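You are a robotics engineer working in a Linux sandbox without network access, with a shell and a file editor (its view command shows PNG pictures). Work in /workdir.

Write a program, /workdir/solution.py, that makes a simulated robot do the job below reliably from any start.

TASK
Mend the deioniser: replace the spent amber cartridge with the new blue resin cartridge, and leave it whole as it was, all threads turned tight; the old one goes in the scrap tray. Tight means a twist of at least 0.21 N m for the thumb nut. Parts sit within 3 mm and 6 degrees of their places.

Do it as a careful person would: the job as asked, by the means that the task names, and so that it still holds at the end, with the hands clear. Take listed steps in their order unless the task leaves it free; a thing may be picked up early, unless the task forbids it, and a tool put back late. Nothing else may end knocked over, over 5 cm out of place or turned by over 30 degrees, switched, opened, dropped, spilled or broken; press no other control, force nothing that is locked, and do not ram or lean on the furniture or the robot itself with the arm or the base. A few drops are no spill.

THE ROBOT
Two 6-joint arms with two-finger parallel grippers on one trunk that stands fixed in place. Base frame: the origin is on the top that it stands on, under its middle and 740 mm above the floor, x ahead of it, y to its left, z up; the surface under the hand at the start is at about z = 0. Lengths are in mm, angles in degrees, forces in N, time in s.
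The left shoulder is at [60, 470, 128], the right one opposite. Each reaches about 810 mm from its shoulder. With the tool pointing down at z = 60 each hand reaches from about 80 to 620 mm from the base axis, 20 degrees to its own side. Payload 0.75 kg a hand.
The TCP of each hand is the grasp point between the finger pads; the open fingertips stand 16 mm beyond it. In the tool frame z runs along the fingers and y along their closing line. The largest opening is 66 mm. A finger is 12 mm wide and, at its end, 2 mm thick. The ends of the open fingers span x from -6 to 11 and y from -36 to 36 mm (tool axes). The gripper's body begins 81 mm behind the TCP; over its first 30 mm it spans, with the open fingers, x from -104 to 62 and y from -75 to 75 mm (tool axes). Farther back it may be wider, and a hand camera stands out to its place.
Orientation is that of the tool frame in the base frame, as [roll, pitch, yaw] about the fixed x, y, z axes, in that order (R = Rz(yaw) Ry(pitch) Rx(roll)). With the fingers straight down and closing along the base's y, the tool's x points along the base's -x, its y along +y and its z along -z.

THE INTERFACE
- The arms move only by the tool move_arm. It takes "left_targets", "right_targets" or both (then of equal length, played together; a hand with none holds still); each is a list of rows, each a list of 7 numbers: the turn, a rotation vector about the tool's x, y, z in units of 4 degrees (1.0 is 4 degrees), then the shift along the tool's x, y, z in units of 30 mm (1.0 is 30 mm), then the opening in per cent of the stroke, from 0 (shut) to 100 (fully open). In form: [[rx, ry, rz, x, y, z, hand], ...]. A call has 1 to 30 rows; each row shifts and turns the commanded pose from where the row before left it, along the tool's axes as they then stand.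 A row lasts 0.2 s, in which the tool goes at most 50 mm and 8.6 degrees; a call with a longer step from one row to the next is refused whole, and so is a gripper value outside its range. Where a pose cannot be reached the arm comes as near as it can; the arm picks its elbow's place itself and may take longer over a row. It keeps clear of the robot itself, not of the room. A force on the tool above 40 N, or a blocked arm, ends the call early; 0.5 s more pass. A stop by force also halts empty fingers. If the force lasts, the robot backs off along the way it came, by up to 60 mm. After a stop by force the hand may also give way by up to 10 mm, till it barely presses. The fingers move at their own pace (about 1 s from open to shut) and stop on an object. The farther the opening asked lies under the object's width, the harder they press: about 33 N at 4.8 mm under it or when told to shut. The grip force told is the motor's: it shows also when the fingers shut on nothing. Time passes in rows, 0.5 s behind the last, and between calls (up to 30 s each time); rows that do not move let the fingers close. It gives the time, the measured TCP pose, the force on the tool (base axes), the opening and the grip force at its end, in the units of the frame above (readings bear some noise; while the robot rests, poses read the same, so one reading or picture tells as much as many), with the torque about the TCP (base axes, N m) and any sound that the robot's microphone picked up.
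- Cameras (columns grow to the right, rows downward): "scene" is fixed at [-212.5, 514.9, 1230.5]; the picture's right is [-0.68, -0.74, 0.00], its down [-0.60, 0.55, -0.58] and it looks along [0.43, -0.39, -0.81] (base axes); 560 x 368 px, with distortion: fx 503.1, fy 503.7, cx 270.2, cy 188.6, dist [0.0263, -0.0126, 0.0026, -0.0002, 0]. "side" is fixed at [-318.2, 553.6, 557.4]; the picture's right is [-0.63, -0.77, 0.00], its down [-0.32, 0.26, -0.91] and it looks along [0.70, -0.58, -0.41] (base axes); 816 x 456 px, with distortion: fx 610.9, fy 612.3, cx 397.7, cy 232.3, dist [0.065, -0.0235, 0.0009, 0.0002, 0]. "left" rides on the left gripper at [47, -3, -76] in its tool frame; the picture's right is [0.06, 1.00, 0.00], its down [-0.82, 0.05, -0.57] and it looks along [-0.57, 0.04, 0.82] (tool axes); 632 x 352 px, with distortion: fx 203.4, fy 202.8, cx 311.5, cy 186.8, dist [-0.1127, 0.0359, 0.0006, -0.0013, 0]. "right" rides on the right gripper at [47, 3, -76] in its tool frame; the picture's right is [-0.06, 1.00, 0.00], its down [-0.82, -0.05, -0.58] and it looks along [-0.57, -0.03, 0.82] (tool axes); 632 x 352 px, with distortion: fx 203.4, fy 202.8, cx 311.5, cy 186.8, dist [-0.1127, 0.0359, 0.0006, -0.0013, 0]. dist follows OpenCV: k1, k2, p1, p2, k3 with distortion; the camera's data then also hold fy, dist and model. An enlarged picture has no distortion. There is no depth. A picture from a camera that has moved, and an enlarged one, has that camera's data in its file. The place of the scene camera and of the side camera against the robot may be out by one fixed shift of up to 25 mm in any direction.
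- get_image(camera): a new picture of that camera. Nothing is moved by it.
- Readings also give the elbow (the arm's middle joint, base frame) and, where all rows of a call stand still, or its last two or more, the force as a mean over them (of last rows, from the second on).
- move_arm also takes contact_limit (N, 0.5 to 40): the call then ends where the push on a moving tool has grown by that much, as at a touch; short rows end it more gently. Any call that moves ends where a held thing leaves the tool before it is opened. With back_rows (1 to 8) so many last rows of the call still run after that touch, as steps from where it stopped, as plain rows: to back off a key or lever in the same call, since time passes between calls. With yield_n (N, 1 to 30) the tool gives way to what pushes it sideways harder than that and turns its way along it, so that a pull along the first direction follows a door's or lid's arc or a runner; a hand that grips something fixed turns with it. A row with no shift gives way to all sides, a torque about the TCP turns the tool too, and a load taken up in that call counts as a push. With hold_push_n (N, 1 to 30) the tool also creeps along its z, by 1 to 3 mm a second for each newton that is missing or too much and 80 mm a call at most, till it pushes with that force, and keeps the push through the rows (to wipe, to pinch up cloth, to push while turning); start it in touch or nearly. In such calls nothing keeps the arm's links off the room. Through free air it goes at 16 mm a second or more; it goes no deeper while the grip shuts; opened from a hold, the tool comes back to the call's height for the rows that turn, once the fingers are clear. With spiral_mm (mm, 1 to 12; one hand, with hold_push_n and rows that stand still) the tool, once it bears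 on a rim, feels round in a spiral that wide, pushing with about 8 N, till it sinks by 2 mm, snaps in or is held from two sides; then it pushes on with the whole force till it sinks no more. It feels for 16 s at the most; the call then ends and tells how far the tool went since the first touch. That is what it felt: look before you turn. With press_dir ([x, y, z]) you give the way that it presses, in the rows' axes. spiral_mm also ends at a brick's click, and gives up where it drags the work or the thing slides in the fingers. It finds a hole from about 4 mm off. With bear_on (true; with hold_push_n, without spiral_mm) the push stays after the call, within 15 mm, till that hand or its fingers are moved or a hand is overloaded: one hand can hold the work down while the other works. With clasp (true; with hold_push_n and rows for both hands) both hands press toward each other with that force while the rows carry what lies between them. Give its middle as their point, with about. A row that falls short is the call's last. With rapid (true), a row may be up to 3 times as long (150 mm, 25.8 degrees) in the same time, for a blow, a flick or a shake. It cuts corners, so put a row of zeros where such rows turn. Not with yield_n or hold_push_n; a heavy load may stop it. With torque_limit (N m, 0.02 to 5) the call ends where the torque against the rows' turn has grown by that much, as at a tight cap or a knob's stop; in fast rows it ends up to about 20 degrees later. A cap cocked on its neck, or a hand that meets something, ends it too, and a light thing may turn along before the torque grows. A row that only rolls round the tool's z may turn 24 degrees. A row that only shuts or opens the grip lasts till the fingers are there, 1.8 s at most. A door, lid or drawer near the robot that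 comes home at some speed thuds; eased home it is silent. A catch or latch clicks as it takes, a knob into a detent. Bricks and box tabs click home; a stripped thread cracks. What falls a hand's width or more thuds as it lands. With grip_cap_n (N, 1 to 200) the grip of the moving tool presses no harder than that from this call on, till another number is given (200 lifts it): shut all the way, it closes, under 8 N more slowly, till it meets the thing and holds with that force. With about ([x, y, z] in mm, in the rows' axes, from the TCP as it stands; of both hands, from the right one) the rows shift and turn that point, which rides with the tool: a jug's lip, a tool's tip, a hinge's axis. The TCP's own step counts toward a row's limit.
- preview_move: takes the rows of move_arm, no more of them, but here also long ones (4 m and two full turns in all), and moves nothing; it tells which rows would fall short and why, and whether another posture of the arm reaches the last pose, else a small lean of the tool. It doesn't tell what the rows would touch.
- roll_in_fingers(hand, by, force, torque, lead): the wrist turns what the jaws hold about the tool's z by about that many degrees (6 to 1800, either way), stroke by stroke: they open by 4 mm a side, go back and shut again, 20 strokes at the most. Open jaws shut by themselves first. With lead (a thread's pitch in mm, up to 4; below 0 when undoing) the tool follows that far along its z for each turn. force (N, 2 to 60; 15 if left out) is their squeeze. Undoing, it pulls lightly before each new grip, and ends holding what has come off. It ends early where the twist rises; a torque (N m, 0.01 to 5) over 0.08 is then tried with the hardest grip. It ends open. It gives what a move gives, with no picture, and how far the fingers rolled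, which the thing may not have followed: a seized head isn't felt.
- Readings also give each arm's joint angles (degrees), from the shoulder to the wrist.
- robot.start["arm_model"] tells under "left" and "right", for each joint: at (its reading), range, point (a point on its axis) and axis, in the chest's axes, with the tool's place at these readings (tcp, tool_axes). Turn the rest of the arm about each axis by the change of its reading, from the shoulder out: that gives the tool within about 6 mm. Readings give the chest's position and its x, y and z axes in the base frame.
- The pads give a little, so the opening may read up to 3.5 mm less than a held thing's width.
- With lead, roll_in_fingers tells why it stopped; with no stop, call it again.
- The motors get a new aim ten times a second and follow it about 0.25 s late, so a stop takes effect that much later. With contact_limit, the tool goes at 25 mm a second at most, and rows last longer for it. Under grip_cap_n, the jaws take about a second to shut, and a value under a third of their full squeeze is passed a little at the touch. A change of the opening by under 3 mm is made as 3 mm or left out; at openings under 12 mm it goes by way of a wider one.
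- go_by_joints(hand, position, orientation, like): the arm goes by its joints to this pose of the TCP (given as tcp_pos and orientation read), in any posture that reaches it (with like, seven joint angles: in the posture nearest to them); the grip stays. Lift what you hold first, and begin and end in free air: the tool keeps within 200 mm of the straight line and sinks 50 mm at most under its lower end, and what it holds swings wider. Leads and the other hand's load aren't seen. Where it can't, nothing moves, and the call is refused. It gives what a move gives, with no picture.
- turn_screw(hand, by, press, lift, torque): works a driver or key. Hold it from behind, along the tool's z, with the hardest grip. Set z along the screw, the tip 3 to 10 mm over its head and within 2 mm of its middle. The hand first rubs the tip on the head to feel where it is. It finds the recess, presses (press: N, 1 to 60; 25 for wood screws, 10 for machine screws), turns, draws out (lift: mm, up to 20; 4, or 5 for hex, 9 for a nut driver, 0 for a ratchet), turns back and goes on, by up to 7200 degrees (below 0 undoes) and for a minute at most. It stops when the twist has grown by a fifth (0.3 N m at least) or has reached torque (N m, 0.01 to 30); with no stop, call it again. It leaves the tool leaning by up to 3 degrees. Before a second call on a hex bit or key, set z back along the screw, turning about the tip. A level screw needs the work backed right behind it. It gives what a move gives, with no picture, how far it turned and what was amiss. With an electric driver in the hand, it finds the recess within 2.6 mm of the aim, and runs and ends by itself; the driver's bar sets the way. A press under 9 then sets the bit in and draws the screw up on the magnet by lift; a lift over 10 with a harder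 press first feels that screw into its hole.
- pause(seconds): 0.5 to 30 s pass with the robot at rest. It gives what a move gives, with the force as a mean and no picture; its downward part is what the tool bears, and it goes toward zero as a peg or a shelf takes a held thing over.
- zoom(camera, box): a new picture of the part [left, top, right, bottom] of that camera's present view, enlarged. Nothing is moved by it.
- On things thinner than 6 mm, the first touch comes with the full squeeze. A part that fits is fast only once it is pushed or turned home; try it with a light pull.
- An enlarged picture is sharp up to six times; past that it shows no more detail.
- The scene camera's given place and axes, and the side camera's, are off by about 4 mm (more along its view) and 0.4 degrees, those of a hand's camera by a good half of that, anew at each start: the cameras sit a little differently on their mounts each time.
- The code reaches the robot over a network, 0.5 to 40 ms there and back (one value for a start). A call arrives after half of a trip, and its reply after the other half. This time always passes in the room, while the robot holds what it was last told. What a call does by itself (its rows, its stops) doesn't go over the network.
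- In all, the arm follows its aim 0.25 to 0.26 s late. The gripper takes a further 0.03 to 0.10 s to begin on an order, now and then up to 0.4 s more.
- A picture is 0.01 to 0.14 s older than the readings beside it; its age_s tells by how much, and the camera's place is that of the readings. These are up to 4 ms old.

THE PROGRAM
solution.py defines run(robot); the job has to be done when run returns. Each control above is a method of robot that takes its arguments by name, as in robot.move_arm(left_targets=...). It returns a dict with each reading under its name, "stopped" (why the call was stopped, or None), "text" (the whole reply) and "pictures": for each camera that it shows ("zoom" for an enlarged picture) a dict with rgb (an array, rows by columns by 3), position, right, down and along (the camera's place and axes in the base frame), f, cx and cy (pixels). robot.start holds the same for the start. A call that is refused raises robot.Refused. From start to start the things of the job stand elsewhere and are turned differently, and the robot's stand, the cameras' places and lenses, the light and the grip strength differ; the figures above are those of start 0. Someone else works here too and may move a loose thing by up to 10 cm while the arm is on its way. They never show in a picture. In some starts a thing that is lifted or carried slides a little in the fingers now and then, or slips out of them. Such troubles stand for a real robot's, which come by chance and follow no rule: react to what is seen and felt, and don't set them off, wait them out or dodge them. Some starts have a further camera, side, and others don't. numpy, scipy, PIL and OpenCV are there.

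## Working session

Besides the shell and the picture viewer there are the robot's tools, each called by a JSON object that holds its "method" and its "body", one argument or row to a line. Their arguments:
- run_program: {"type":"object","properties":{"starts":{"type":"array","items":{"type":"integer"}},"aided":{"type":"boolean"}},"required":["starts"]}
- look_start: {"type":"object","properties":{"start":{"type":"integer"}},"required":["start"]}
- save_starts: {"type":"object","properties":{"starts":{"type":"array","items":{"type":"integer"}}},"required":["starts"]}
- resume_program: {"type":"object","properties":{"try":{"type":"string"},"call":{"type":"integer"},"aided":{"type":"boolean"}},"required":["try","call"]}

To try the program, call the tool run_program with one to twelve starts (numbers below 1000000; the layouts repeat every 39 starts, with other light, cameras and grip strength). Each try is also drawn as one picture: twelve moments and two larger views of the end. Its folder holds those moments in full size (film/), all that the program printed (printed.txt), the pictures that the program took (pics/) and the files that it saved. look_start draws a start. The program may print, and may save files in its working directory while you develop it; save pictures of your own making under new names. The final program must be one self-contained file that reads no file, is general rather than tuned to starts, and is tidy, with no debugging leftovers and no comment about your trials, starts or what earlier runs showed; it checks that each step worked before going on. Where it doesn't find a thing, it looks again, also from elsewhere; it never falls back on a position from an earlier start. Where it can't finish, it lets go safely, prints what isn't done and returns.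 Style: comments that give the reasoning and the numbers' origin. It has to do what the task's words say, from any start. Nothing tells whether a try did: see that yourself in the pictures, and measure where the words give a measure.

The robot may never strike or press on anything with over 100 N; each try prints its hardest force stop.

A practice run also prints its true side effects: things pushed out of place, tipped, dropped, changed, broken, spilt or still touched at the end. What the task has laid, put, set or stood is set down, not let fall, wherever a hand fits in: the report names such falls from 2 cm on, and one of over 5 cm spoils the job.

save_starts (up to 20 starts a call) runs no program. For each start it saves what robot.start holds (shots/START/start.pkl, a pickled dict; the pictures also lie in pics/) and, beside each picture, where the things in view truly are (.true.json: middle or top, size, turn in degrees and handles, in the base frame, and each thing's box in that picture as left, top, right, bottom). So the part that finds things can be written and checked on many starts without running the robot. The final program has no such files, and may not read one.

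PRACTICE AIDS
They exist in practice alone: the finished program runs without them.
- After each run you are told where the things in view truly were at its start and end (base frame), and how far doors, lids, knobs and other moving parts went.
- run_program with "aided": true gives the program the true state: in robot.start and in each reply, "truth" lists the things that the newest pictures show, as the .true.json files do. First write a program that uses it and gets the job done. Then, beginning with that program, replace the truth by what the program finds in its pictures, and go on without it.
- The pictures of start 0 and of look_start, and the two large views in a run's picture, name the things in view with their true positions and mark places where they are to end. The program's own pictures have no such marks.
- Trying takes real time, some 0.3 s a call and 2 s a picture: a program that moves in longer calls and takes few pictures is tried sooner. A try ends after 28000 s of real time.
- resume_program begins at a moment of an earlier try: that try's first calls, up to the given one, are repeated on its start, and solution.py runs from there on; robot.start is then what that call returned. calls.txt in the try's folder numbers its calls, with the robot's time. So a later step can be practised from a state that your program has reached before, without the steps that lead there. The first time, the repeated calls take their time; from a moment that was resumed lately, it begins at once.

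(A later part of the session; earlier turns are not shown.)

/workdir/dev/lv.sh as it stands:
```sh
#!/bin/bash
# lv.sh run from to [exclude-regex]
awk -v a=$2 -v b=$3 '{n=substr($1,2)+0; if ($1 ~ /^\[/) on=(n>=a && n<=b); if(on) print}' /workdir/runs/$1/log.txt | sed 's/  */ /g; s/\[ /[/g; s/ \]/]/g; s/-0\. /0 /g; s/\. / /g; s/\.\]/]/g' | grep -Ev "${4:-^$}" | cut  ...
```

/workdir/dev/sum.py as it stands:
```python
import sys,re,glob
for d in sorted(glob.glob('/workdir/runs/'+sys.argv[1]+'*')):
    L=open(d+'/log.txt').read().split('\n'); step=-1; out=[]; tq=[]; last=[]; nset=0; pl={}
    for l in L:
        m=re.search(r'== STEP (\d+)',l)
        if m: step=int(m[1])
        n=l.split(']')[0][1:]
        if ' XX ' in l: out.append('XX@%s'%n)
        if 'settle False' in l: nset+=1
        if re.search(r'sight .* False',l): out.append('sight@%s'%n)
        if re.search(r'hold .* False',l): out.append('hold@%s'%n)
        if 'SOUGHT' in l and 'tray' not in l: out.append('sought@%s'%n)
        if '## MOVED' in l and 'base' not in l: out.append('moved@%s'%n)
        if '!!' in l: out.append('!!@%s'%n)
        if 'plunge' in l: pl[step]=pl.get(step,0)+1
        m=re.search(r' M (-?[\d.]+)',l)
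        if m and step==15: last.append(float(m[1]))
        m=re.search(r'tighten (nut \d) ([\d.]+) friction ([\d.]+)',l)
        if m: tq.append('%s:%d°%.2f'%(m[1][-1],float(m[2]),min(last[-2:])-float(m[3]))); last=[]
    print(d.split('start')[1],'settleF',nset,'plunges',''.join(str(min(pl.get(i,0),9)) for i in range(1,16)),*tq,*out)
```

{"method": "run_program", "body": {
  "starts": [118,260,277,220,272,241,257,289,283,205,235,286],
  "aided": true
}}

```text
start 118: the program ran to its end; ended at 934 s after 733 calls; force stops 0; side effects: none; picture: runs/083_start118/film.png
truly, at the start (base frame, mm): deioniser base middle [280.0, 141.0, 67.0], turned -47.0 degrees; carbon cartridge middle [240.0, 183.0, 64.0], turned -47.0 degrees; blue resin cartridge middle [217.0, 317.0, 42.0], turned 41.0 degrees; fine filter cartridge middle [320.0, 99.0, 64.0], turned -47.0 degrees; deioniser head middle [280.0, 141.0, 105.0], turned -47.0 degrees; pressure sleeve middle [212.0, 214.0, 118.0], turned -47.0 degrees; pressure sleeve middle [349.0, 69.0, 118.0], turned -47.0 degrees; thumb nut middle [212.0, 214.0, 131.0], turned -47.0 degrees; thumb nut middle [349.0, 69.0, 131.0], turned -47.0 degrees; spent amber cartridge middle [280.0, 141.0, 64.0], turned -47.0 degrees; spent tray top [215.0, -99.0, 4.0], turned -101.0 degrees; sonde body middle [340.0, -480.0, 38.0], turned -90.0 degrees; battery middle [248.0, -355.0, 30.0], turned -90.0 degrees; sealing ring middle [215.0, -480.0, 16.0], turned -90.0 degrees; leaflet middle [550.0, 187.0, 133.0], turned -85.0 degrees; battery middle [202.0, -355.0, 30.0], turned -90.0 degrees
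truly, at the end (base frame, mm): deioniser base middle [280.0, 141.0, 67.0], turned -47.0 degrees; carbon cartridge middle [240.0, 183.0, 64.0], turned -46.0 degrees; blue resin cartridge middle [281.0, 141.0, 64.0], turned 9.0 degrees; fine filter cartridge middle [320.0, 99.0, 64.0], turned -47.0 degrees; deioniser head middle [281.0, 141.0, 105.0], turned -47.0 degrees; pressure sleeve middle [212.0, 214.0, 118.0], turned -61.0 degrees; pressure sleeve middle [350.0, 69.0, 117.0], turned 179.0 degrees; thumb nut middle [212.0, 214.0, 131.0], turned -129.0 degrees; thumb nut middle [349.0, 69.0, 130.0], turned 54.0 degrees; spent amber cartridge middle [180.0, -81.0, 46.0], turned -71.0 degrees; spent tray top [215.0, -99.0, 4.0], turned -101.0 degrees; sonde body middle [340.0, -480.0, 38.0], turned -90.0 degrees; scrap tray middle [215.0, -99.0, 12.0], turned -101.0 degrees; battery middle [248.0, -355.0, 30.0], turned -90.0 degrees; sealing ring middle [215.0, -480.0, 16.0], turned -90.0 degrees; leaflet middle [550.0, 187.0, 133.0], turned -85.0 degrees
1@20 2@112 3@212 4@235 5@260 6@284 7@315 8@341 9@372 10@374 11@412 12@447 13@484 14@576 15@681 16@731 17@733 real 873 s cpu 49

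start 260: the program ran to its end; ended at 1001 s after 764 calls; force stops 0; side effects: none; picture: runs/083_start260/film.png
truly, at the start (base frame, mm): deioniser base middle [214.0, 224.0, 67.0], turned -136.0 degrees; carbon cartridge middle [255.0, 264.0, 64.0], turned -136.0 degrees; blue resin cartridge middle [390.0, 232.0, 42.0], turned 31.0 degrees; fine filter cartridge middle [172.0, 183.0, 64.0], turned -136.0 degrees; deioniser head middle [214.0, 224.0, 105.0], turned -136.0 degrees; pressure sleeve middle [285.0, 294.0, 118.0], turned -136.0 degrees; pressure sleeve middle [142.0, 154.0, 118.0], turned -136.0 degrees; thumb nut middle [285.0, 294.0, 131.0], turned -136.0 degrees; thumb nut middle [142.0, 154.0, 131.0], turned -136.0 degrees; spent amber cartridge middle [214.0, 224.0, 64.0], turned -136.0 degrees; spent tray top [232.0, -65.0, 4.0], turned -86.0 degrees; sonde body middle [340.0, -480.0, 38.0], turned -90.0 degrees; sealing ring middle [215.0, -480.0, 16.0], turned -90.0 degrees; battery middle [248.0, -355.0, 30.0], turned -90.0 degrees; seal rest middle [215.0, -480.0, 7.0], turned -90.0 degrees; battery middle [202.0, -355.0, 30.0], turned -90.0 degrees
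truly, at the end (base frame, mm): deioniser base middle [213.0, 224.0, 67.0], turned -136.0 degrees; carbon cartridge middle [255.0, 264.0, 64.0], turned -136.0 degrees; blue resin cartridge middle [213.0, 223.0, 64.0], turned 0.0 degrees; fine filter cartridge middle [172.0, 184.0, 64.0], turned -136.0 degrees; deioniser head middle [214.0, 224.0, 105.0], turned -136.0 degrees; pressure sleeve middle [285.0, 293.0, 118.0], turned -164.0 degrees; pressure sleeve middle [141.0, 154.0, 117.0], turned -137.0 degrees; thumb nut middle [285.0, 293.0, 131.0], turned 108.0 degrees; thumb nut middle [141.0, 154.0, 130.0], turned 10.0 degrees; spent amber cartridge middle [195.0, -56.0, 46.0], turned -160.0 degrees; spent tray top [232.0, -65.0, 4.0], turned -86.0 degrees; sonde body middle [340.0, -480.0, 38.0], turned -90.0 degrees; sealing ring middle [215.0, -480.0, 16.0], turned -90.0 degrees; battery middle [248.0, -355.0, 30.0], turned -90.0 degrees; seal rest middle [215.0, -480.0, 7.0], turned -90.0 degrees; battery middle [202.0, -355.0, 30.0], turned -90.0 degrees
1@20 2@115 3@214 4@237 5@259 6@284 7@326 8@358 9@393 10@395 11@434 12@474 13@510 14@612 15@719 16@762 17@764 real 969 s cpu 54

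start 277: the program ran to its end; ended at 1146 s after 861 calls; force stops 0; side effects: none; picture: runs/083_start277/film.png
truly, at the start (base frame, mm): deioniser base middle [266.0, 258.0, 67.0], turned -171.0 degrees; carbon cartridge middle [324.0, 267.0, 64.0], turned -171.0 degrees; blue resin cartridge middle [291.0, 432.0, 42.0], turned 71.0 degrees; fine filter cartridge middle [209.0, 249.0, 64.0], turned -171.0 degrees; deioniser head middle [266.0, 258.0, 105.0], turned -171.0 degrees; pressure sleeve middle [365.0, 273.0, 118.0], turned -171.0 degrees; pressure sleeve middle [168.0, 242.0, 118.0], turned -171.0 degrees; thumb nut middle [365.0, 273.0, 131.0], turned -171.0 degrees; thumb nut middle [168.0, 242.0, 131.0], turned -171.0 degrees; spent amber cartridge middle [266.0, 258.0, 64.0], turned -171.0 degrees; spent tray top [331.0, 8.0, 4.0], turned -105.0 degrees; sonde body middle [340.0, -430.0, 38.0], turned -90.0 degrees; sealing ring middle [215.0, -430.0, 16.0], turned -90.0 degrees; seal rest middle [215.0, -430.0, 7.0], turned -90.0 degrees; battery middle [248.0, -305.0, 30.0], turned -90.0 degrees; battery middle [202.0, -305.0, 30.0], turned -90.0 degrees
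truly, at the end (base frame, mm): deioniser base middle [266.0, 261.0, 67.0], turned -170.0 degrees; carbon cartridge middle [323.0, 271.0, 64.0], turned -170.0 degrees; blue resin cartridge middle [265.0, 261.0, 64.0], turned 37.0 degrees; fine filter cartridge middle [209.0, 250.0, 64.0], turned -170.0 degrees; deioniser head middle [266.0, 261.0, 105.0], turned -169.0 degrees; pressure sleeve middle [364.0, 279.0, 118.0], turned 85.0 degrees; pressure sleeve middle [168.0, 242.0, 117.0], turned 175.0 degrees; thumb nut middle [364.0, 279.0, 131.0], turned 12.0 degrees; thumb nut middle [167.0, 243.0, 130.0], turned 21.0 degrees; spent amber cartridge middle [302.0, 29.0, 46.0], turned 179.0 degrees; spent tray top [331.0, 8.0, 4.0], turned -105.0 degrees; sonde body middle [340.0, -430.0, 38.0], turned -90.0 degrees; sealing ring middle [215.0, -430.0, 16.0], turned -90.0 degrees; seal rest middle [215.0, -430.0, 7.0], turned -90.0 degrees; leaflet middle [555.0, 157.0, 133.0], turned -86.0 degrees; battery middle [248.0, -305.0, 30.0], turned -90.0 degrees
1@20 2@118 3@219 4@244 5@266 6@293 7@341 8@371 9@401 10@403 11@444 12@483 13@547 14@686 15@811 16@859 17@861 real 1062 s cpu 73

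start 220: the program ran to its end; ended at 1094 s after 829 calls; force stops 0; side effects: none; picture: runs/083_start220/film.png
truly, at the start (base frame, mm): deioniser base middle [219.0, 152.0, 67.0], turned -87.0 degrees; carbon cartridge middle [217.0, 210.0, 64.0], turned -87.0 degrees; blue resin cartridge middle [280.0, 390.0, 42.0], turned 61.0 degrees; fine filter cartridge middle [222.0, 94.0, 64.0], turned -87.0 degrees; deioniser head middle [219.0, 152.0, 105.0], turned -87.0 degrees; pressure sleeve middle [215.0, 252.0, 118.0], turned -87.0 degrees; pressure sleeve middle [224.0, 52.0, 118.0], turned -87.0 degrees; thumb nut middle [215.0, 252.0, 131.0], turned -87.0 degrees; thumb nut middle [224.0, 52.0, 131.0], turned -87.0 degrees; spent amber cartridge middle [219.0, 152.0, 64.0], turned -87.0 degrees; spent tray top [276.0, -123.0, 4.0], turned -82.0 degrees; leaflet middle [474.0, 270.0, 133.0], turned -90.0 degrees; sonde body middle [340.0, -480.0, 38.0], turned -90.0 degrees; sealing ring middle [215.0, -480.0, 16.0], turned -90.0 degrees; battery middle [248.0, -355.0, 30.0], turned -90.0 degrees; seal rest middle [215.0, -480.0, 7.0], turned -90.0 degrees
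truly, at the end (base frame, mm): deioniser base middle [217.0, 153.0, 67.0], turned -88.0 degrees; carbon cartridge middle [216.0, 210.0, 64.0], turned -88.0 degrees; blue resin cartridge middle [218.0, 152.0, 64.0], turned 17.0 degrees; fine filter cartridge middle [219.0, 95.0, 64.0], turned -88.0 degrees; deioniser head middle [218.0, 152.0, 105.0], turned -88.0 degrees; pressure sleeve middle [214.0, 253.0, 118.0], turned 62.0 degrees; pressure sleeve middle [221.0, 53.0, 117.0], turned 3.0 degrees; thumb nut middle [214.0, 253.0, 131.0], turned 162.0 degrees; thumb nut middle [220.0, 53.0, 130.0], turned -22.0 degrees; spent amber cartridge middle [235.0, -123.0, 46.0], turned -96.0 degrees; spent tray top [276.0, -123.0, 4.0], turned -82.0 degrees; sonde body middle [340.0, -480.0, 38.0], turned -90.0 degrees; sealing ring middle [215.0, -480.0, 16.0], turned -90.0 degrees; battery middle [248.0, -355.0, 30.0], turned -90.0 degrees; leaflet middle [474.0, 270.0, 133.0], turned -90.0 degrees; seal rest middle [215.0, -480.0, 7.0], turned -90.0 degrees
1@20 2@141 3@235 4@258 5@283 6@312 7@358 8@387 9@424 10@426 11@469 12@508 13@543 14@673 15@776 16@827 17@829 real 1016 s cpu 56

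start 272: the program ran to its end; ended at 1033 s after 801 calls; force stops 0; side effects: none; picture: runs/083_start272/film.png
truly, at the start (base frame, mm): deioniser base middle [341.0, 152.0, 67.0], turned -119.0 degrees; carbon cartridge middle [370.0, 203.0, 64.0], turned -119.0 degrees; blue resin cartridge middle [237.0, 359.0, 42.0], turned -58.0 degrees; fine filter cartridge middle [313.0, 102.0, 64.0], turned -119.0 degrees; deioniser head middle [341.0, 152.0, 105.0], turned -119.0 degrees; pressure sleeve middle [390.0, 240.0, 118.0], turned -119.0 degrees; pressure sleeve middle [292.0, 65.0, 118.0], turned -119.0 degrees; thumb nut middle [390.0, 240.0, 131.0], turned -119.0 degrees; thumb nut middle [292.0, 65.0, 131.0], turned -119.0 degrees; spent amber cartridge middle [341.0, 152.0, 64.0], turned -119.0 degrees; spent tray top [354.0, -93.0, 4.0], turned -98.0 degrees; sonde body middle [340.0, -480.0, 38.0], turned -90.0 degrees; battery middle [248.0, -355.0, 30.0], turned -90.0 degrees; sealing ring middle [215.0, -480.0, 16.0], turned -90.0 degrees; battery middle [202.0, -355.0, 30.0], turned -90.0 degrees; seal rest middle [215.0, -480.0, 7.0], turned -90.0 degrees
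truly, at the end (base frame, mm): deioniser base middle [340.0, 153.0, 67.0], turned -119.0 degrees; carbon cartridge middle [369.0, 203.0, 64.0], turned -119.0 degrees; blue resin cartridge middle [340.0, 153.0, 64.0], turned -107.0 degrees; fine filter cartridge middle [312.0, 103.0, 64.0], turned -119.0 degrees; deioniser head middle [341.0, 153.0, 105.0], turned -119.0 degrees; pressure sleeve middle [389.0, 240.0, 118.0], turned -119.0 degrees; pressure sleeve middle [293.0, 66.0, 117.0], turned -119.0 degrees; thumb nut middle [389.0, 240.0, 131.0], turned 125.0 degrees; thumb nut middle [292.0, 66.0, 130.0], turned 142.0 degrees; spent amber cartridge middle [321.0, -75.0, 46.0], turned -112.0 degrees; spent tray top [354.0, -93.0, 4.0], turned -98.0 degrees; leaflet middle [570.0, 113.0, 133.0], turned -93.0 degrees; sonde body middle [340.0, -480.0, 38.0], turned -90.0 degrees; battery middle [248.0, -355.0, 30.0], turned -90.0 degrees; sealing ring middle [215.0, -480.0, 16.0], turned -90.0 degrees; battery middle [202.0, -355.0, 30.0], turned -90.0 degrees
1@20 2@118 3@210 4@233 5@258 6@281 7@335 8@366 9@399 10@401 11@440 12@476 13@512 14@615 15@710 16@799 17@801 real 972 s cpu 52

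start 241: the program ran to its end; ended at 1033 s after 796 calls; force stops 0; side effects: none; picture: runs/083_start241/film.png
truly, at the start (base frame, mm): deioniser base middle [406.0, 203.0, 67.0], turned -93.0 degrees; carbon cartridge middle [409.0, 261.0, 64.0], turned -93.0 degrees; blue resin cartridge middle [227.0, 318.0, 42.0], turned -30.0 degrees; fine filter cartridge middle [402.0, 145.0, 64.0], turned -93.0 degrees; deioniser head middle [406.0, 203.0, 105.0], turned -93.0 degrees; pressure sleeve middle [411.0, 303.0, 118.0], turned -93.0 degrees; pressure sleeve middle [400.0, 103.0, 118.0], turned -93.0 degrees; thumb nut middle [411.0, 303.0, 131.0], turned -93.0 degrees; thumb nut middle [400.0, 103.0, 131.0], turned -93.0 degrees; spent amber cartridge middle [406.0, 203.0, 64.0], turned -93.0 degrees; spent tray top [419.0, -45.0, 4.0], turned -122.0 degrees; sealing ring middle [265.0, -430.0, 16.0], turned -90.0 degrees; sonde body middle [390.0, -430.0, 38.0], turned -90.0 degrees; seal rest middle [265.0, -430.0, 7.0], turned -90.0 degrees; battery middle [298.0, -305.0, 30.0], turned -90.0 degrees; battery middle [252.0, -305.0, 30.0], turned -90.0 degrees
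truly, at the end (base frame, mm): deioniser base middle [401.0, 204.0, 67.0], turned -92.0 degrees; carbon cartridge middle [404.0, 262.0, 64.0], turned -92.0 degrees; blue resin cartridge middle [402.0, 204.0, 64.0], turned -17.0 degrees; fine filter cartridge middle [399.0, 146.0, 64.0], turned -92.0 degrees; deioniser head middle [402.0, 204.0, 105.0], turned -92.0 degrees; pressure sleeve middle [405.0, 304.0, 118.0], turned 147.0 degrees; pressure sleeve middle [398.0, 105.0, 117.0], turned -77.0 degrees; thumb nut middle [405.0, 304.0, 131.0], turned 80.0 degrees; thumb nut middle [397.0, 105.0, 130.0], turned 73.0 degrees; spent amber cartridge middle [400.0, -17.0, 46.0], turned -107.0 degrees; spent tray top [419.0, -45.0, 4.0], turned -122.0 degrees; leaflet middle [598.0, 295.0, 133.0], turned -90.0 degrees; sealing ring middle [265.0, -430.0, 16.0], turned -90.0 degrees; sonde body middle [390.0, -430.0, 38.0], turned -90.0 degrees; seal rest middle [265.0, -430.0, 7.0], turned -90.0 degrees; scrap tray middle [419.0, -45.0, 12.0], turned -122.0 degrees
1@20 2@118 3@212 4@236 5@261 6@286 7@329 8@355 9@387 10@389 11@426 12@460 13@534 14@639 15@746 16@794 17@796 real 962 s cpu 63

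start 257: the program ran to its end; ended at 1005 s after 775 calls; force stops 0; side effects: none; picture: runs/083_start257/film.png
truly, at the start (base frame, mm): deioniser base middle [150.0, 121.0, 67.0], turned -107.0 degrees; carbon cartridge middle [168.0, 176.0, 64.0], turned -107.0 degrees; blue resin cartridge middle [326.0, 278.0, 42.0], turned -9.0 degrees; fine filter cartridge middle [133.0, 65.0, 64.0], turned -107.0 degrees; deioniser head middle [150.0, 121.0, 105.0], turned -107.0 degrees; pressure sleeve middle [180.0, 216.0, 118.0], turned -107.0 degrees; pressure sleeve middle [120.0, 25.0, 118.0], turned -107.0 degrees; thumb nut middle [180.0, 216.0, 131.0], turned -107.0 degrees; thumb nut middle [120.0, 25.0, 131.0], turned -107.0 degrees; spent amber cartridge middle [150.0, 121.0, 64.0], turned -107.0 degrees; spent tray top [342.0, 64.0, 4.0], turned -155.0 degrees; sonde body middle [340.0, -480.0, 38.0], turned -90.0 degrees; sealing ring middle [215.0, -480.0, 16.0], turned -90.0 degrees; battery middle [248.0, -355.0, 30.0], turned -90.0 degrees; seal rest middle [215.0, -480.0, 7.0], turned -90.0 degrees; battery middle [202.0, -355.0, 30.0], turned -90.0 degrees
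truly, at the end (base frame, mm): deioniser base middle [150.0, 121.0, 67.0], turned -107.0 degrees; carbon cartridge middle [168.0, 176.0, 64.0], turned -107.0 degrees; blue resin cartridge middle [150.0, 121.0, 64.0], turned -43.0 degrees; fine filter cartridge middle [133.0, 65.0, 64.0], turned -107.0 degrees; deioniser head middle [150.0, 120.0, 105.0], turned -107.0 degrees; pressure sleeve middle [180.0, 216.0, 118.0], turned -62.0 degrees; pressure sleeve middle [121.0, 25.0, 117.0], turned -107.0 degrees; thumb nut middle [180.0, 216.0, 131.0], turned 149.0 degrees; thumb nut middle [120.0, 25.0, 130.0], turned 70.0 degrees; spent amber cartridge middle [318.0, 92.0, 46.0], turned -80.0 degrees; spent tray top [342.0, 64.0, 4.0], turned -155.0 degrees; scrap tray middle [342.0, 64.0, 12.0], turned -155.0 degrees; sonde body middle [340.0, -480.0, 38.0], turned -90.0 degrees; sealing ring middle [215.0, -480.0, 16.0], turned -90.0 degrees; battery middle [248.0, -355.0, 30.0], turned -90.0 degrees; seal rest middle [215.0, -480.0, 7.0], turned -90.0 degrees
1@20 Trying to take off the nut 1: stopped in row 1 (left hand): the held thing left the tool; the commanded pose is now the measured one.
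2@153 3@244 4@269 5@292 6@316 7@352 8@381 9@413 10@415 11@448 12@486 13@521 14@616 15@717 16@773 17@775 real 937 s cpu 62

start 289: the program ran to its end; ended at 1022 s after 817 calls; force stops 0; side effects: none; picture: runs/083_start289/film.png
truly, at the start (base frame, mm): deioniser base middle [333.0, 127.0, 67.0], turned -54.0 degrees; carbon cartridge middle [300.0, 174.0, 64.0], turned -54.0 degrees; blue resin cartridge middle [340.0, 325.0, 42.0], turned -133.0 degrees; fine filter cartridge middle [367.0, 80.0, 64.0], turned -54.0 degrees; deioniser head middle [333.0, 127.0, 105.0], turned -54.0 degrees; pressure sleeve middle [275.0, 208.0, 118.0], turned -54.0 degrees; pressure sleeve middle [392.0, 45.0, 118.0], turned -54.0 degrees; thumb nut middle [275.0, 208.0, 131.0], turned -54.0 degrees; thumb nut middle [392.0, 46.0, 131.0], turned -54.0 degrees; spent amber cartridge middle [333.0, 127.0, 64.0], turned -54.0 degrees; spent tray top [409.0, -86.0, 4.0], turned -89.0 degrees; scrap tray middle [409.0, -86.0, 12.0], turned -89.0 degrees; leaflet middle [569.0, 199.0, 133.0], turned -91.0 degrees; oxygen probe middle [270.0, -285.0, 37.0], turned -90.0 degrees; turbidity probe middle [315.0, -285.0, 37.0], turned -90.0 degrees; acidity probe middle [360.0, -285.0, 37.0], turned -90.0 degrees
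truly, at the end (base frame, mm): deioniser base middle [333.0, 127.0, 67.0], turned -54.0 degrees; carbon cartridge middle [300.0, 174.0, 64.0], turned -54.0 degrees; blue resin cartridge middle [333.0, 127.0, 64.0], turned -144.0 degrees; fine filter cartridge middle [367.0, 80.0, 64.0], turned -54.0 degrees; deioniser head middle [333.0, 127.0, 105.0], turned -54.0 degrees; pressure sleeve middle [275.0, 208.0, 118.0], turned -52.0 degrees; pressure sleeve middle [393.0, 45.0, 117.0], turned -52.0 degrees; thumb nut middle [275.0, 208.0, 131.0], turned -161.0 degrees; thumb nut middle [392.0, 46.0, 130.0], turned 83.0 degrees; spent amber cartridge middle [373.0, -78.0, 46.0], turned -58.0 degrees; spent tray top [409.0, -86.0, 4.0], turned -89.0 degrees; battery middle [298.0, -355.0, 30.0], turned -90.0 degrees; battery middle [252.0, -355.0, 30.0], turned -90.0 degrees; oxygen probe middle [270.0, -285.0, 37.0], turned -90.0 degrees; turbidity probe middle [315.0, -285.0, 37.0], turned -90.0 degrees; battery stand middle [275.0, -355.0, 12.0], turned -90.0 degrees
1@21 2@114 3@217 4@240 5@263 6@287 7@329 8@360 9@400 10@402 11@441 12@514 13@554 14@649 15@767 16@815 17@817 real 951 s cpu 47

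start 283: the program ran to its end; ended at 997 s after 768 calls; force stops 0; side effects: none; picture: runs/083_start283/film.png
truly, at the start (base frame, mm): deioniser base middle [297.0, 137.0, 67.0], turned -131.0 degrees; carbon cartridge middle [335.0, 180.0, 64.0], turned -131.0 degrees; blue resin cartridge middle [409.0, 414.0, 42.0], turned 128.0 degrees; fine filter cartridge middle [259.0, 93.0, 64.0], turned -131.0 degrees; deioniser head middle [297.0, 137.0, 105.0], turned -131.0 degrees; pressure sleeve middle [363.0, 212.0, 118.0], turned -131.0 degrees; pressure sleeve middle [231.0, 62.0, 118.0], turned -131.0 degrees; thumb nut middle [363.0, 212.0, 131.0], turned -131.0 degrees; thumb nut middle [231.0, 62.0, 131.0], turned -131.0 degrees; spent amber cartridge middle [297.0, 137.0, 64.0], turned -131.0 degrees; spent tray top [311.0, -116.0, 4.0], turned -111.0 degrees; sonde body middle [340.0, -480.0, 38.0], turned -90.0 degrees; sealing ring middle [215.0, -480.0, 16.0], turned -90.0 degrees; battery middle [248.0, -355.0, 30.0], turned -90.0 degrees; seal rest middle [215.0, -480.0, 7.0], turned -90.0 degrees; battery middle [202.0, -355.0, 30.0], turned -90.0 degrees
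truly, at the end (base frame, mm): deioniser base middle [297.0, 137.0, 67.0], turned -131.0 degrees; carbon cartridge middle [335.0, 180.0, 64.0], turned -131.0 degrees; blue resin cartridge middle [297.0, 136.0, 64.0], turned 72.0 degrees; fine filter cartridge middle [259.0, 93.0, 64.0], turned -131.0 degrees; deioniser head middle [297.0, 137.0, 105.0], turned -131.0 degrees; pressure sleeve middle [362.0, 212.0, 118.0], turned 94.0 degrees; pressure sleeve middle [231.0, 62.0, 118.0], turned -131.0 degrees; thumb nut middle [363.0, 212.0, 131.0], turned -121.0 degrees; thumb nut middle [231.0, 62.0, 130.0], turned 60.0 degrees; spent amber cartridge middle [282.0, -95.0, 46.0], turned -111.0 degrees; spent tray top [311.0, -116.0, 4.0], turned -111.0 degrees; leaflet middle [541.0, 150.0, 133.0], turned -89.0 degrees; sonde body middle [340.0, -480.0, 38.0], turned -90.0 degrees; sealing ring middle [215.0, -480.0, 16.0], turned -90.0 degrees; battery middle [248.0, -355.0, 30.0], turned -90.0 degrees; seal rest middle [215.0, -480.0, 7.0], turned -90.0 degrees
1@20 2@116 3@212 4@239 5@264 6@292 7@331 8@359 9@392 10@394 11@439 12@474 13@511 14@620 15@720 16@766 17@768 real 922 s cpu 52

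start 205: the program ran to its end; ended at 1000 s after 759 calls; force stops 0; side effects: none; picture: runs/083_start205/film.png
truly, at the start (base frame, mm): deioniser base middle [297.0, 137.0, 67.0], turned -131.0 degrees; carbon cartridge middle [335.0, 180.0, 64.0], turned -131.0 degrees; blue resin cartridge middle [409.0, 414.0, 42.0], turned 128.0 degrees; fine filter cartridge middle [259.0, 93.0, 64.0], turned -131.0 degrees; deioniser head middle [297.0, 137.0, 105.0], turned -131.0 degrees; pressure sleeve middle [363.0, 212.0, 118.0], turned -131.0 degrees; pressure sleeve middle [231.0, 62.0, 118.0], turned -131.0 degrees; thumb nut middle [363.0, 212.0, 131.0], turned -131.0 degrees; thumb nut middle [231.0, 62.0, 131.0], turned -131.0 degrees; spent amber cartridge middle [297.0, 137.0, 64.0], turned -131.0 degrees; spent tray top [311.0, -116.0, 4.0], turned -111.0 degrees; sonde body middle [340.0, -480.0, 38.0], turned -90.0 degrees; sealing ring middle [215.0, -480.0, 16.0], turned -90.0 degrees; battery middle [248.0, -355.0, 30.0], turned -90.0 degrees; seal rest middle [215.0, -480.0, 7.0], turned -90.0 degrees; battery middle [202.0, -355.0, 30.0], turned -90.0 degrees
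truly, at the end (base frame, mm): deioniser base middle [297.0, 137.0, 67.0], turned -131.0 degrees; carbon cartridge middle [335.0, 180.0, 64.0], turned -131.0 degrees; blue resin cartridge middle [297.0, 137.0, 64.0], turned 71.0 degrees; fine filter cartridge middle [259.0, 93.0, 64.0], turned -131.0 degrees; deioniser head middle [297.0, 137.0, 105.0], turned -131.0 degrees; pressure sleeve middle [363.0, 212.0, 118.0], turned -101.0 degrees; pressure sleeve middle [232.0, 62.0, 117.0], turned -42.0 degrees; thumb nut middle [363.0, 212.0, 131.0], turned 1.0 degrees; thumb nut middle [231.0, 62.0, 130.0], turned -98.0 degrees; spent amber cartridge middle [280.0, -92.0, 46.0], turned -110.0 degrees; spent tray top [311.0, -116.0, 4.0], turned -111.0 degrees; leaflet middle [541.0, 150.0, 133.0], turned -89.0 degrees; sonde body middle [340.0, -480.0, 38.0], turned -90.0 degrees; sealing ring middle [215.0, -480.0, 16.0], turned -90.0 degrees; battery middle [248.0, -355.0, 30.0], turned -90.0 degrees; seal rest middle [215.0, -480.0, 7.0], turned -90.0 degrees
1@20 2@112 3@209 4@230 5@253 6@278 7@322 8@354 9@393 10@395 11@432 12@468 13@505 14@610 15@709 16@757 17@759 real 953 s cpu 49

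start 235: the program ran to its end; ended at 1021 s after 766 calls; force stops 0; side effects: none; picture: runs/083_start235/film.png
truly, at the start (base frame, mm): deioniser base middle [280.0, 141.0, 67.0], turned -47.0 degrees; carbon cartridge middle [240.0, 183.0, 64.0], turned -47.0 degrees; blue resin cartridge middle [217.0, 317.0, 42.0], turned 41.0 degrees; fine filter cartridge middle [320.0, 99.0, 64.0], turned -47.0 degrees; deioniser head middle [280.0, 141.0, 105.0], turned -47.0 degrees; pressure sleeve middle [212.0, 214.0, 118.0], turned -47.0 degrees; pressure sleeve middle [349.0, 69.0, 118.0], turned -47.0 degrees; thumb nut middle [212.0, 214.0, 131.0], turned -47.0 degrees; thumb nut middle [349.0, 69.0, 131.0], turned -47.0 degrees; spent amber cartridge middle [280.0, 141.0, 64.0], turned -47.0 degrees; spent tray top [215.0, -99.0, 4.0], turned -101.0 degrees; sonde body middle [340.0, -480.0, 38.0], turned -90.0 degrees; leaflet middle [550.0, 187.0, 133.0], turned -85.0 degrees; battery middle [248.0, -355.0, 30.0], turned -90.0 degrees; sealing ring middle [215.0, -480.0, 16.0], turned -90.0 degrees; battery middle [202.0, -355.0, 30.0], turned -90.0 degrees
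truly, at the end (base frame, mm): deioniser base middle [281.0, 142.0, 67.0], turned -46.0 degrees; carbon cartridge middle [241.0, 184.0, 64.0], turned -46.0 degrees; blue resin cartridge middle [281.0, 142.0, 64.0], turned 11.0 degrees; fine filter cartridge middle [321.0, 100.0, 64.0], turned -46.0 degrees; deioniser head middle [281.0, 142.0, 105.0], turned -46.0 degrees; pressure sleeve middle [211.0, 214.0, 118.0], turned -136.0 degrees; pressure sleeve middle [350.0, 71.0, 117.0], turned -16.0 degrees; thumb nut middle [211.0, 214.0, 131.0], turned 125.0 degrees; thumb nut middle [350.0, 70.0, 130.0], turned 104.0 degrees; spent amber cartridge middle [182.0, -85.0, 46.0], turned -71.0 degrees; spent tray top [215.0, -99.0, 4.0], turned -101.0 degrees; sonde body middle [340.0, -480.0, 38.0], turned -90.0 degrees; leaflet middle [550.0, 187.0, 133.0], turned -85.0 degrees; battery middle [248.0, -355.0, 30.0], turned -90.0 degrees; sealing ring middle [215.0, -480.0, 16.0], turned -90.0 degrees; scrap tray middle [215.0, -99.0, 12.0], turned -101.0 degrees
1@20 2@116 3@217 4@237 5@259 6@283 7@316 8@347 9@378 10@380 11@429 12@472 13@508 14@613 15@713 16@764 17@766 real 977 s cpu 51

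start 286: the program ran to its end; ended at 995 s after 789 calls; force stops 0; side effects: none; picture: runs/083_start286/film.png
truly, at the start (base frame, mm): deioniser base middle [222.0, 188.0, 67.0], turned -102.0 degrees; carbon cartridge middle [234.0, 244.0, 64.0], turned -102.0 degrees; blue resin cartridge middle [338.0, 291.0, 42.0], turned 80.0 degrees; fine filter cartridge middle [210.0, 131.0, 64.0], turned -102.0 degrees; deioniser head middle [222.0, 188.0, 105.0], turned -102.0 degrees; pressure sleeve middle [244.0, 285.0, 118.0], turned -102.0 degrees; pressure sleeve middle [201.0, 90.0, 118.0], turned -102.0 degrees; thumb nut middle [244.0, 285.0, 131.0], turned -102.0 degrees; thumb nut middle [201.0, 90.0, 131.0], turned -102.0 degrees; spent amber cartridge middle [222.0, 188.0, 64.0], turned -102.0 degrees; spent tray top [418.0, 55.0, 4.0], turned -82.0 degrees; sealing ring middle [265.0, -480.0, 16.0], turned -90.0 degrees; battery middle [298.0, -355.0, 30.0], turned -90.0 degrees; sonde body middle [390.0, -480.0, 38.0], turned -90.0 degrees; battery middle [252.0, -355.0, 30.0], turned -90.0 degrees; seal rest middle [265.0, -480.0, 7.0], turned -90.0 degrees
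truly, at the end (base frame, mm): deioniser base middle [221.0, 188.0, 67.0], turned -103.0 degrees; carbon cartridge middle [234.0, 244.0, 64.0], turned -103.0 degrees; blue resin cartridge middle [221.0, 188.0, 64.0], turned 23.0 degrees; fine filter cartridge middle [208.0, 132.0, 64.0], turned -103.0 degrees; deioniser head middle [221.0, 188.0, 105.0], turned -103.0 degrees; pressure sleeve middle [243.0, 285.0, 118.0], turned -148.0 degrees; pressure sleeve middle [200.0, 91.0, 117.0], turned 122.0 degrees; thumb nut middle [244.0, 285.0, 131.0], turned -59.0 degrees; thumb nut middle [199.0, 90.0, 130.0], turned 123.0 degrees; spent amber cartridge middle [377.0, 59.0, 46.0], turned -97.0 degrees; spent tray top [418.0, 55.0, 4.0], turned -82.0 degrees; sealing ring middle [265.0, -480.0, 16.0], turned -90.0 degrees; battery middle [298.0, -355.0, 30.0], turned -90.0 degrees; sonde body middle [390.0, -480.0, 38.0], turned -90.0 degrees; battery middle [252.0, -355.0, 30.0], turned -90.0 degrees; seal rest middle [265.0, -480.0, 7.0], turned -90.0 degrees
1@20 2@120 3@220 4@242 5@268 6@292 7@330 8@363 9@395 10@397 11@434 12@468 13@510 14@608 15@706 16@787 17@789 real 915 s cpu 47
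```

```bash
cd /workdir && cp -r src dev/bak/src_083 && python dev/sum.py 083; grep -c "catches False" runs/083_*/log.txt | tr '\n' ' '; cat dev/tq.py; python dev/tq.py 083
```

```text
118 settleF 1 plunges 332223230333332 2:127°0.30 1:9°0.28
205 settleF 2 plunges 332223230333332 2:127°0.31 1:9°0.14
220 settleF 4 plunges 532223230333632 2:139°0.31 1:20°0.28
235 settleF 4 plunges 332223230333332 2:137°0.31 1:17°0.09 moved@381 moved@382 sought@388
241 settleF 1 plunges 332223230337332 2:109°0.26 1:9°0.28
257 settleF 1 plunges 432223230333333 2:110°0.33 1:13°0.33 !!@106 XX@106 sought@128
260 settleF 1 plunges 332223230333332 2:103°0.28 1:17°0.32
272 settleF 1 plunges 332225230333334 2:122°0.36 1:41°0.28 2:23°0.37
277 settleF 4 plunges 332224230335552 2:106°0.36 1:9°0.30 sought@558
283 settleF 2 plunges 332223230333332 2:100°0.22 1:13°0.17
286 settleF 2 plunges 332223230333334 2:94°0.29 1:38°0.16 2:18°0.44
289 settleF 5 plunges 332223230373332 2:105°0.31 1:9°0.20
runs/083_start118/log.txt:0 runs/083_start205/log.txt:0 runs/083_start220/log.txt:1 runs/083_start235/log.txt:0 runs/083_start241/log.txt:0 runs/083_start257/log.txt:0 runs/083_start260/log.txt:0 runs/083_start272/log.txt:0 runs/083_start277/log.txt:1 runs/083_start283/log.txt:0 runs/083_start286/log.txt:0 runs/083_start289/log.txt:0 import sys,re,glob
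for pat in sys.argv[1:]:
  for d in sorted(glob.glob('/workdir/runs/'+pat+'*')):
    try: L=open(d+'/log.txt').read().split('\n')
    except: continue
    step=-1; seq=[]; out=[]
    for l in L:
        m=re.search(r'== STEP (\d+)',l)
        if m: step=int(m[1])
        m=re.search(r'roll (-?\d+) q7 (-?[\d.]+) M (-?[\d.]+)',l)
        if m and step==15: seq.append((int(m[1]),float(m[3])))
        m=re.search(r'tighten (nut \d) ([\d.]+) friction ([\d.]+)',l)
        if m:
            f=float(m[3]); out.append('%s(%d°): %s'%(m[1][-1],float(m[2]),' '.join('%d'%round(100*(b-f)) for a,b in seq[-7:]))); seq=[]
    print(d.split('start')[1],' | '.join(out))
118 2(127°): 20 26 22 17 32 30 36 | 1(9°): 31 28 37
205 2(127°): 17 21 24 24 27 31 34 | 1(9°): 31 37 14
220 2(139°): 19 22 24 24 32 31 32 | 1(20°): 22 24 32 29 28
235 2(137°): 14 23 19 26 27 31 33 | 1(17°): 25 26 31 32 9
241 2(109°): 20 20 26 24 28 28 26 | 1(9°): 32 28 28
257 2(110°): 18 23 23 26 29 33 35 | 1(13°): 27 32 33 37
260 2(103°): 4 14 16 20 27 28 34 | 1(17°): 20 30 32 49
272 2(122°): 22 26 26 32 25 36 39 | 1(41°): 21 26 11 33 37 37 28 | 2(23°): 14 53 47 37
277 2(106°): 24 26 26 30 26 36 40 | 1(9°): 32 38 30
283 2(100°): 17 17 25 24 28 28 22 | 1(13°): 25 30 33 17
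286 2(94°): 19 20 24 25 28 29 35 | 1(38°): 30 23 14 46 52 45 16 | 2(18°): 20 38 44 47
289 2(105°): 17 22 25 27 28 31 39 | 1(9°): 34 40 20
```

```bash
cd /workdir && dev/lv.sh 083_start257 92 135 "ex nut.*sc 0.[789]" | head -40; echo ....; dev/lv.sh 083_start220 90 141 "ex nut.*sc 0.[789]|settle" | head -50
```

```text
[94] settle True 0 [0.7 -1.1 1.1] [0 0.7 0] 
[95] grip 0 20 w 29.3 17.8 dev [-98.8 -1.6 150.6]
[97] roll -134 q7 -1.1 M -0.06 F [2.1 -2.2 -0.4] dev [-98.5 -0.8 150.9] 
[99] roll -134 q7 132.6 M -0.11 F [0.4 -1.6 2.8] dev [-99 -0.9 150.8] 
[103] plunge 6.5 of -6.0 n3 Fz -0.1 z 157.3
[105] ex nut 1 [0 -0.1 -4.6 0 -0.1 0] sc 0.67/93 L0.60 of 5 first 0.18 total [0.1 -0.1 -8.6]
[105] hold nut 1 [-0.1 0.2 29] [-0.1 -0.7] True
[106] !! stopped in row 1 (left hand): the held thing left the tool; the commanded pose is now the measured one ['stopped in row 1 (left hand): the held thing left the to
[106] XX g take_off park set_down g travel follow_ follow g send <run_path>.Trouble: stopped in row 1 (left hand): the held thing left the tool; the commanded pose is now
[107] TRUTH deioniser [150 121 67] y-107 t0| carbon ca [168 176 64] y-107 t0| blue resi [326 278 42] y-9 t0| fine filt [133 65 64] y-107 t0| deioniser [150 121 105] y-107
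[109] grip 0 None w 0.0 9.4 dev [-103.2 -3.3 171.8]
[112] travel [124.9 134.7 256.5] roll 61 r 341 err [-0.4 0.4 1.7 -0.9 -0.2 -0.2]
[113] sight [0 -0.2 0.1 0 0 0] sc 0.76/230 L0.74 True 
[114] travel [189.3 219.2 203.2] roll 45 r 282 err [2.7 1.1 -2.2 0 0.2 0.9]
[116] sight [-0.9 -0.3 -0.5 0.2 -0.1 0] sc 0.74/455 L0.57 True 
[116] ex nut 1 [0.1 -0.1 -0.1 0 0 -0] sc 0.26/52 L0.22 of 2 first 0.26 total None
[117] travel [183 219.9 203.2] roll -133 r 278 err [1.3 0.1 -0.1 0.2 0.6 0.2]
[119] sight [0 0.2 0.2 0 -0.1 0.1] sc 0.70/456 L0.56 True first 0.70/456 moved [-0.1 0.1 -0]
[119] ex nut 1 [0 -0.3 -1.6 -0.2 0.4 -0] sc 0.38/76 L0.32 of 2 first 0.38 total None
[120] travel [158.8 275.2 222] roll 0 r 218 err [-1 0.5 1.4 -0.5 0.2 0.5]
[122] travel [153 168.5 222] roll 129 r 315 err [-0.2 -0.2 0.9 -0.3 -0.1 -0.1]
[124] search nut 1 [(array([22.7, 322.3]), 0), (array([20.7, 326.2]), 0)]
[126] travel [19.7 310.5 106] roll 0 r 164 err [0.9 -3.9 -0.3 -0.2 -0.3 0.4]
[128] search nut 1 [(array([23.2, 320.2]), 0), (array([23 , 318.6]), 0)]
[128] SOUGHT nut 1 [23.2 320.2 0] False
[129] travel [23.2 320.2 63.4] roll -16 r 154 err [1.1 -0.9 -0.3 0 -0.1 0.1]
....
[90] grip 0 20 w 28.7 17.7 dev [-101.4 -2 150.1]
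[92] roll -134 q7 -1.2 M -0.11 F [6.2 -5.8 -7.3] dev [-98.5 1.4 151.1] 
[94] roll -134 q7 132.8 M -0.13 F [-2.8 6.1 4.2] dev [-103 2.1 151] 
[98] sight [-0.1 0.3 0.1 -0.1 0 0.1] sc 0.89/264 L0.86 True 
[100] grip 0 20 w 28.7 18.1 dev [-101.3 -2.4 151.3]
[102] roll -134 q7 -0.7 M -0.04 F [4.6 -4.1 1] dev [-97.7 1.2 154.1] 
[104] roll -134 q7 132.7 M -0.05 F [0.2 1.8 -0.9] dev [-99.1 4 154.7] 
[107] plunge 5.8 of -6.0 n2 Fz -0.8 z 160.5
[109] ex nut 1 [0 -0.1 -1.5 0.3 -0.1 0] sc 0.47/61 L0.38 of 5 first 0.47 total None
[109] hold nut 1 [0.7 0.4 23.1] [3.7 -0.5] True
[110] travel [22 110.9 43.1] roll 126 r 361 err [-1.8 -1.5 0.5 0.1 0.4 0]
[111] hold nut 1 [0.7 0.5 23.7] [4.1 -0.4] True
[116] plunge 14.1 of 15.5 n4 Fz 7.6 z 19.1
[120] travel [21.3 107.4 63.4] roll 127 r 364 err [-1.9 2.1 1 0 0 -0.1]
[125] plunge 15.5 of 16.2 n1 Fz 1.1 z 22.1
[127] grip 0 20 w 28.4 17.7 dev [39.2 -199.8 21.8]
[131] hold nut 1 [-1 0.5 22.8] [0.4 -0.7] True
[132] travel [19.4 109.4 42.8] roll 126 r 362 err [-1 0.9 0.3 0 0 0.1]
[133] hold nut 1 [-1.1 0.6 22.7] [0.6 -0.7] True
[138] plunge 9.3 of 14.5 n4 Fz 12.0 z 22.0
[141] == STEP 2 take_off nut 2
```

```bash
cd /workdir && dev/lv.sh 083_start241 460 535 "ex sl.*sc 0.[789]|travel" | head -50; echo ....; dev/lv.sh 083_start289 441 515 "ex sl.*sc 0.[789]|travel" | head -50; echo ....; dev/lv.sh 083_start277 547 590 "XXX" | head -30
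```

```text
[460] sight [-0.2 0.2 0.1 0 0 -0] sc 0.88/498 L0.84 True 
[460] seated sleeve 1 True [-0.3 0.1 1.2 -0.2 -0.2 0]
[460] == STEP 12 put_on sleeve 2
[467] settle True 2 [-1.2 0.4 0.2] [0 0.1 0.1] 
[469] plunge 12.3 of 11.9 n2 Fz 0.8 z 19.9
[471] grip 0 15 w 19.2 12.8 dev [145.5 -146.2 19]
[475] hold sleeve 2 [1.4 0.3 19.9] [-0.1 0.1] True
[478] hold sleeve 2 [1.5 0.4 20.1] [-0.4 0.1] True
[478] sight [2.3 1.2 0.1 0 0 -0.1] sc 0.73/198 L0.71 True first 0.41/120 moved [2.5 1.2 -0.1]
[482] settle True 3 [0.4 -0.3 0.2] [-0.3 -0.1 0.1] terr [2.4 -3.3 1.3]
[488] plunge 16.0 of 11.8 n6 Fz 1.9 z 142.9
[493] plunge 0.3 of 12.5 n4 Fz 10.9 z 141.4
[493] press_home 8.2
[497] ex sleeve 2 [0 0 -1 0.1 0.2 -0] sc 0.58/106 L0.54 of 4 first 0.43 total [0 0 4]
[497] hold sleeve 2 [1.4 0.4 16.2] [-0.2 0.1] True
[497] sight [3.4 5.2 0.1 0 -0.1 0.4] sc 0.89/309 L0.86 True first 0.31/100 moved [-3.2 -0.8 0.4]
[503] settle True 5 [0.6 -0.1 0.7] [-0.2 0.6 -0.2] terr [2.9 -2.4 0.8]
[507] plunge 12.4 of 11.3 n4 Fz -0.3 z 142.1
[511] plunge 0.5 of 15.0 n3 Fz 9.3 z 139.6
[511] press_home 10.5
[515] ex sleeve 2 [0 0 0.2 0.1 0.2 0] sc 0.63/118 L0.57 
[515] hold sleeve 2 [1.4 0.4 16] [0 0.1] True
[515] sight [-0.3 0.1 0 0 0 0] sc 0.82/239 L0.76 True 
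[520] settle True 4 [0.2 0.2 -0.9] [0.3 0.7 -0.3] terr [1.8 -2.7 1.1]
[524] plunge 13.1 of 13.0 n4 Fz -0.4 z 142.8
[529] plunge 4.9 of 10.9 n4 Fz 9.0 z 130.9
[529] press_home 1.9
[534] sight [0.3 0.1 0.1 -0.1 -0.1 -0.2] sc 0.81/541 L0.65 True 
[534] ex sleeve 2 [0.2 0.4 1.4 0 0.2 -0] sc 1.00/153 L0.99 
[534] seated sleeve 2 True [-0.4 0.1 1.4 -0.2 0 -0]
[534] == STEP 13 run_down nut 1
....
[441] sight [-0.1 -0.1 0.1 0 -0.1 0] sc 0.93/254 L0.66 True 
[441] ex head [-0.1 -0.1 0.4 -0.3 -0.1 -0.1] sc 0.99/144 L0.91 
[441] seated head True [0.1 -0.1 0.4 -0.1 -0.3 -0.1]
[441] == STEP 11 put_on sleeve 1
[445] ex sleeve 1 [-0.6 0.6 0 0 0 -0] sc 0.69/124 L0.68 
[447] settle True 1 [0.3 -0.2 0.4] [0.1 -0.2 -0.2] 
[449] plunge 12.9 of 11.8 n2 Fz -0.2 z 19.2
[451] grip 0 15 w 18.8 16.0 dev [-195.1 46.3 19.1]
[453] ex sleeve 1 [-0.4 0.8 0 0 0 -0] sc 0.67/88 L0.61 
[455] hold sleeve 1 [2.4 0.2 19] [-0.3 0.6] True
[458] ex sleeve 1 [0 0 -0.7 -0.3 0 0] sc 0.64/118 L0.51 
[458] hold sleeve 1 [2.4 0.2 19.7] [-0.6 0.6] True
[458] sight [0.1 -0.1 0.1 0 0 0] sc 0.94/171 L0.90 True 
[461] settle True 2 [-0.2 0.1 -0.3] [-0.3 -0.1 -0.7] terr [6.3 1.1 0.7]
[465] plunge 7.6 of 12.4 n4 Fz 7.3 z 151.5
[469] hold sleeve 1 [2.5 0.4 19.5] [-0.9 0.6] True
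[469] sight [-0.2 -0.2 0 0 0 0] sc 0.95/173 L0.92 True 
[471] settle True 1 [0.6 -0.2 -0.1] [0.1 -0.3 -0.2] terr [6.4 1 0.9]
[475] plunge 5.6 of 12.2 n4 Fz 11.3 z 153.2
[479] hold sleeve 1 [2.5 0.4 18.6] [-1.6 0.6] True
[479] sight [0 0.1 0.1 0 0 0] sc 0.95/174 L0.89 True 
[481] settle True 1 [-0.3 0.4 -1.1] [0.2 0.4 0.1] terr [6.5 1.1 -0.1]
[485] plunge 5.7 of 13.1 n4 Fz 10.7 z 153.1
[489] hold sleeve 1 [2.6 0.5 19] [-2.1 0.7] True
[489] sight [0 -0.1 0 0 0 0] sc 0.96/176 L0.92 True 
[490] settle True 0 [0.1 0.2 0.8] [-0.1 0 0] terr [5.8 1.3 -0.3]
[493] plunge 4.6 of 11.3 n3 Fz 9.0 z 152.6
[497] hold sleeve 1 [2.6 0.4 18.7] [-2.3 0.7] True
[497] sight [0.1 0.1 0.1 0 0 0] sc 0.92/168 L0.88 True 
[499] settle True 1 [0.2 0.2 -0.6] [0.4 -0.1 -0.2] terr [5.9 1.6 0.2]
[504] plunge 13.8 of 12.7 n5 Fz -0.4 z 144.8
[509] plunge 4.4 of 7.4 n4 Fz 10.6 z 130.9
[509] press_home -1.0
[514] sight [0 0 0.2 0 0 0] sc 0.97/310 L0.94 True 
[514] seated sleeve 1 True [0.2 -0.1 1.2 0 0.1 -0]
[514] == STEP 12 put_on sleeve 2
....
[547] sight [0.5 0.9 0.1 0 0 0] sc 0.91/484 L0.90 True 
[547] ex sleeve 2 [-0.1 0.2 1.6 -0.3 0.2 0] sc 0.99/160 L0.97 
[547] seated sleeve 2 True [0 -0.2 1.6 0.2 -0.2 0]
[547] == STEP 13 run_down nut 1
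[549] travel [381.9 396.2 63.4] roll 53 r 330 err [-2.1 3.6 -1.5 1 0.2 0.4]
[552] ex nut 1 [0.4 -2.3 0 0 0 -0] sc 0.01/3 L0.00 of 9 first 0.00 total None
[553] travel [321.8 409.9 222] roll 0 r 268 err [1.6 -0.1 0.8 0.7 0 0]
[555] search nut 1 [(array([385.3, 346.9]), 0), (array([388 , 345.3]), 0)]
[556] travel [378.9 352.4 106.4] roll -20 r 339 err [3.2 2.2 0.2 0.7 -0.4 -0.3]
[558] search nut 1 [(array([384.8, 346.6]), 0), (array([386.6, 345.2]), 0)]
[558] SOUGHT nut 1 [384.8 346.6 0] False
[559] travel [384.8 361.9 61.9] roll -71 r 342 err [0.5 1.1 0.6 0 0.1 0]
[562] ex nut 1 [-0.1 -0.9 0 0 0 0] sc 0.98/228 L0.95 
[563] settle True 0 [-0.3 0.5 -0.1] [0 -0.4 -0.2] 
[565] plunge 18.9 of 17.9 n2 Fz 0.5 z 21.9
[567] grip 0 20 w 29.2 17.7 dev [-124.2 -68.6 22.8]
[569] ex nut 1 [0.5 0 0 -0.1 0.1 0.1] sc 0.99/136 L0.98 
[571] ex nut 1 [0.3 0.2 0.4 -0.3 0.1 0] sc 0.99/134 L0.94 
[571] hold nut 1 [10.1 0.9 20] [-28.5 -0.6] True
[572] travel [319.4 375.2 42.3] roll -69 r 276 err [-0.1 2.6 1.8 0 0.1 -0]
[573] ex nut 1 [0.2 -0.1 -0.1 -0.1 0.1 0] sc 1.00/134 L0.98 
[573] hold nut 1 [10.1 1.1 20.1] [-28.5 -0.5] True
[577] plunge 8.7 of 15.2 n3 Fz 8.4 z 23.0
[581] travel [319.4 372.7 63.4] roll 125 r 276 err [-2.4 -4.1 -0.3 0 -0.1 -0.4]
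[584] ex nut 1 [-0.8 0.5 0 0 0 0] sc 0.97/218 L0.95 
```

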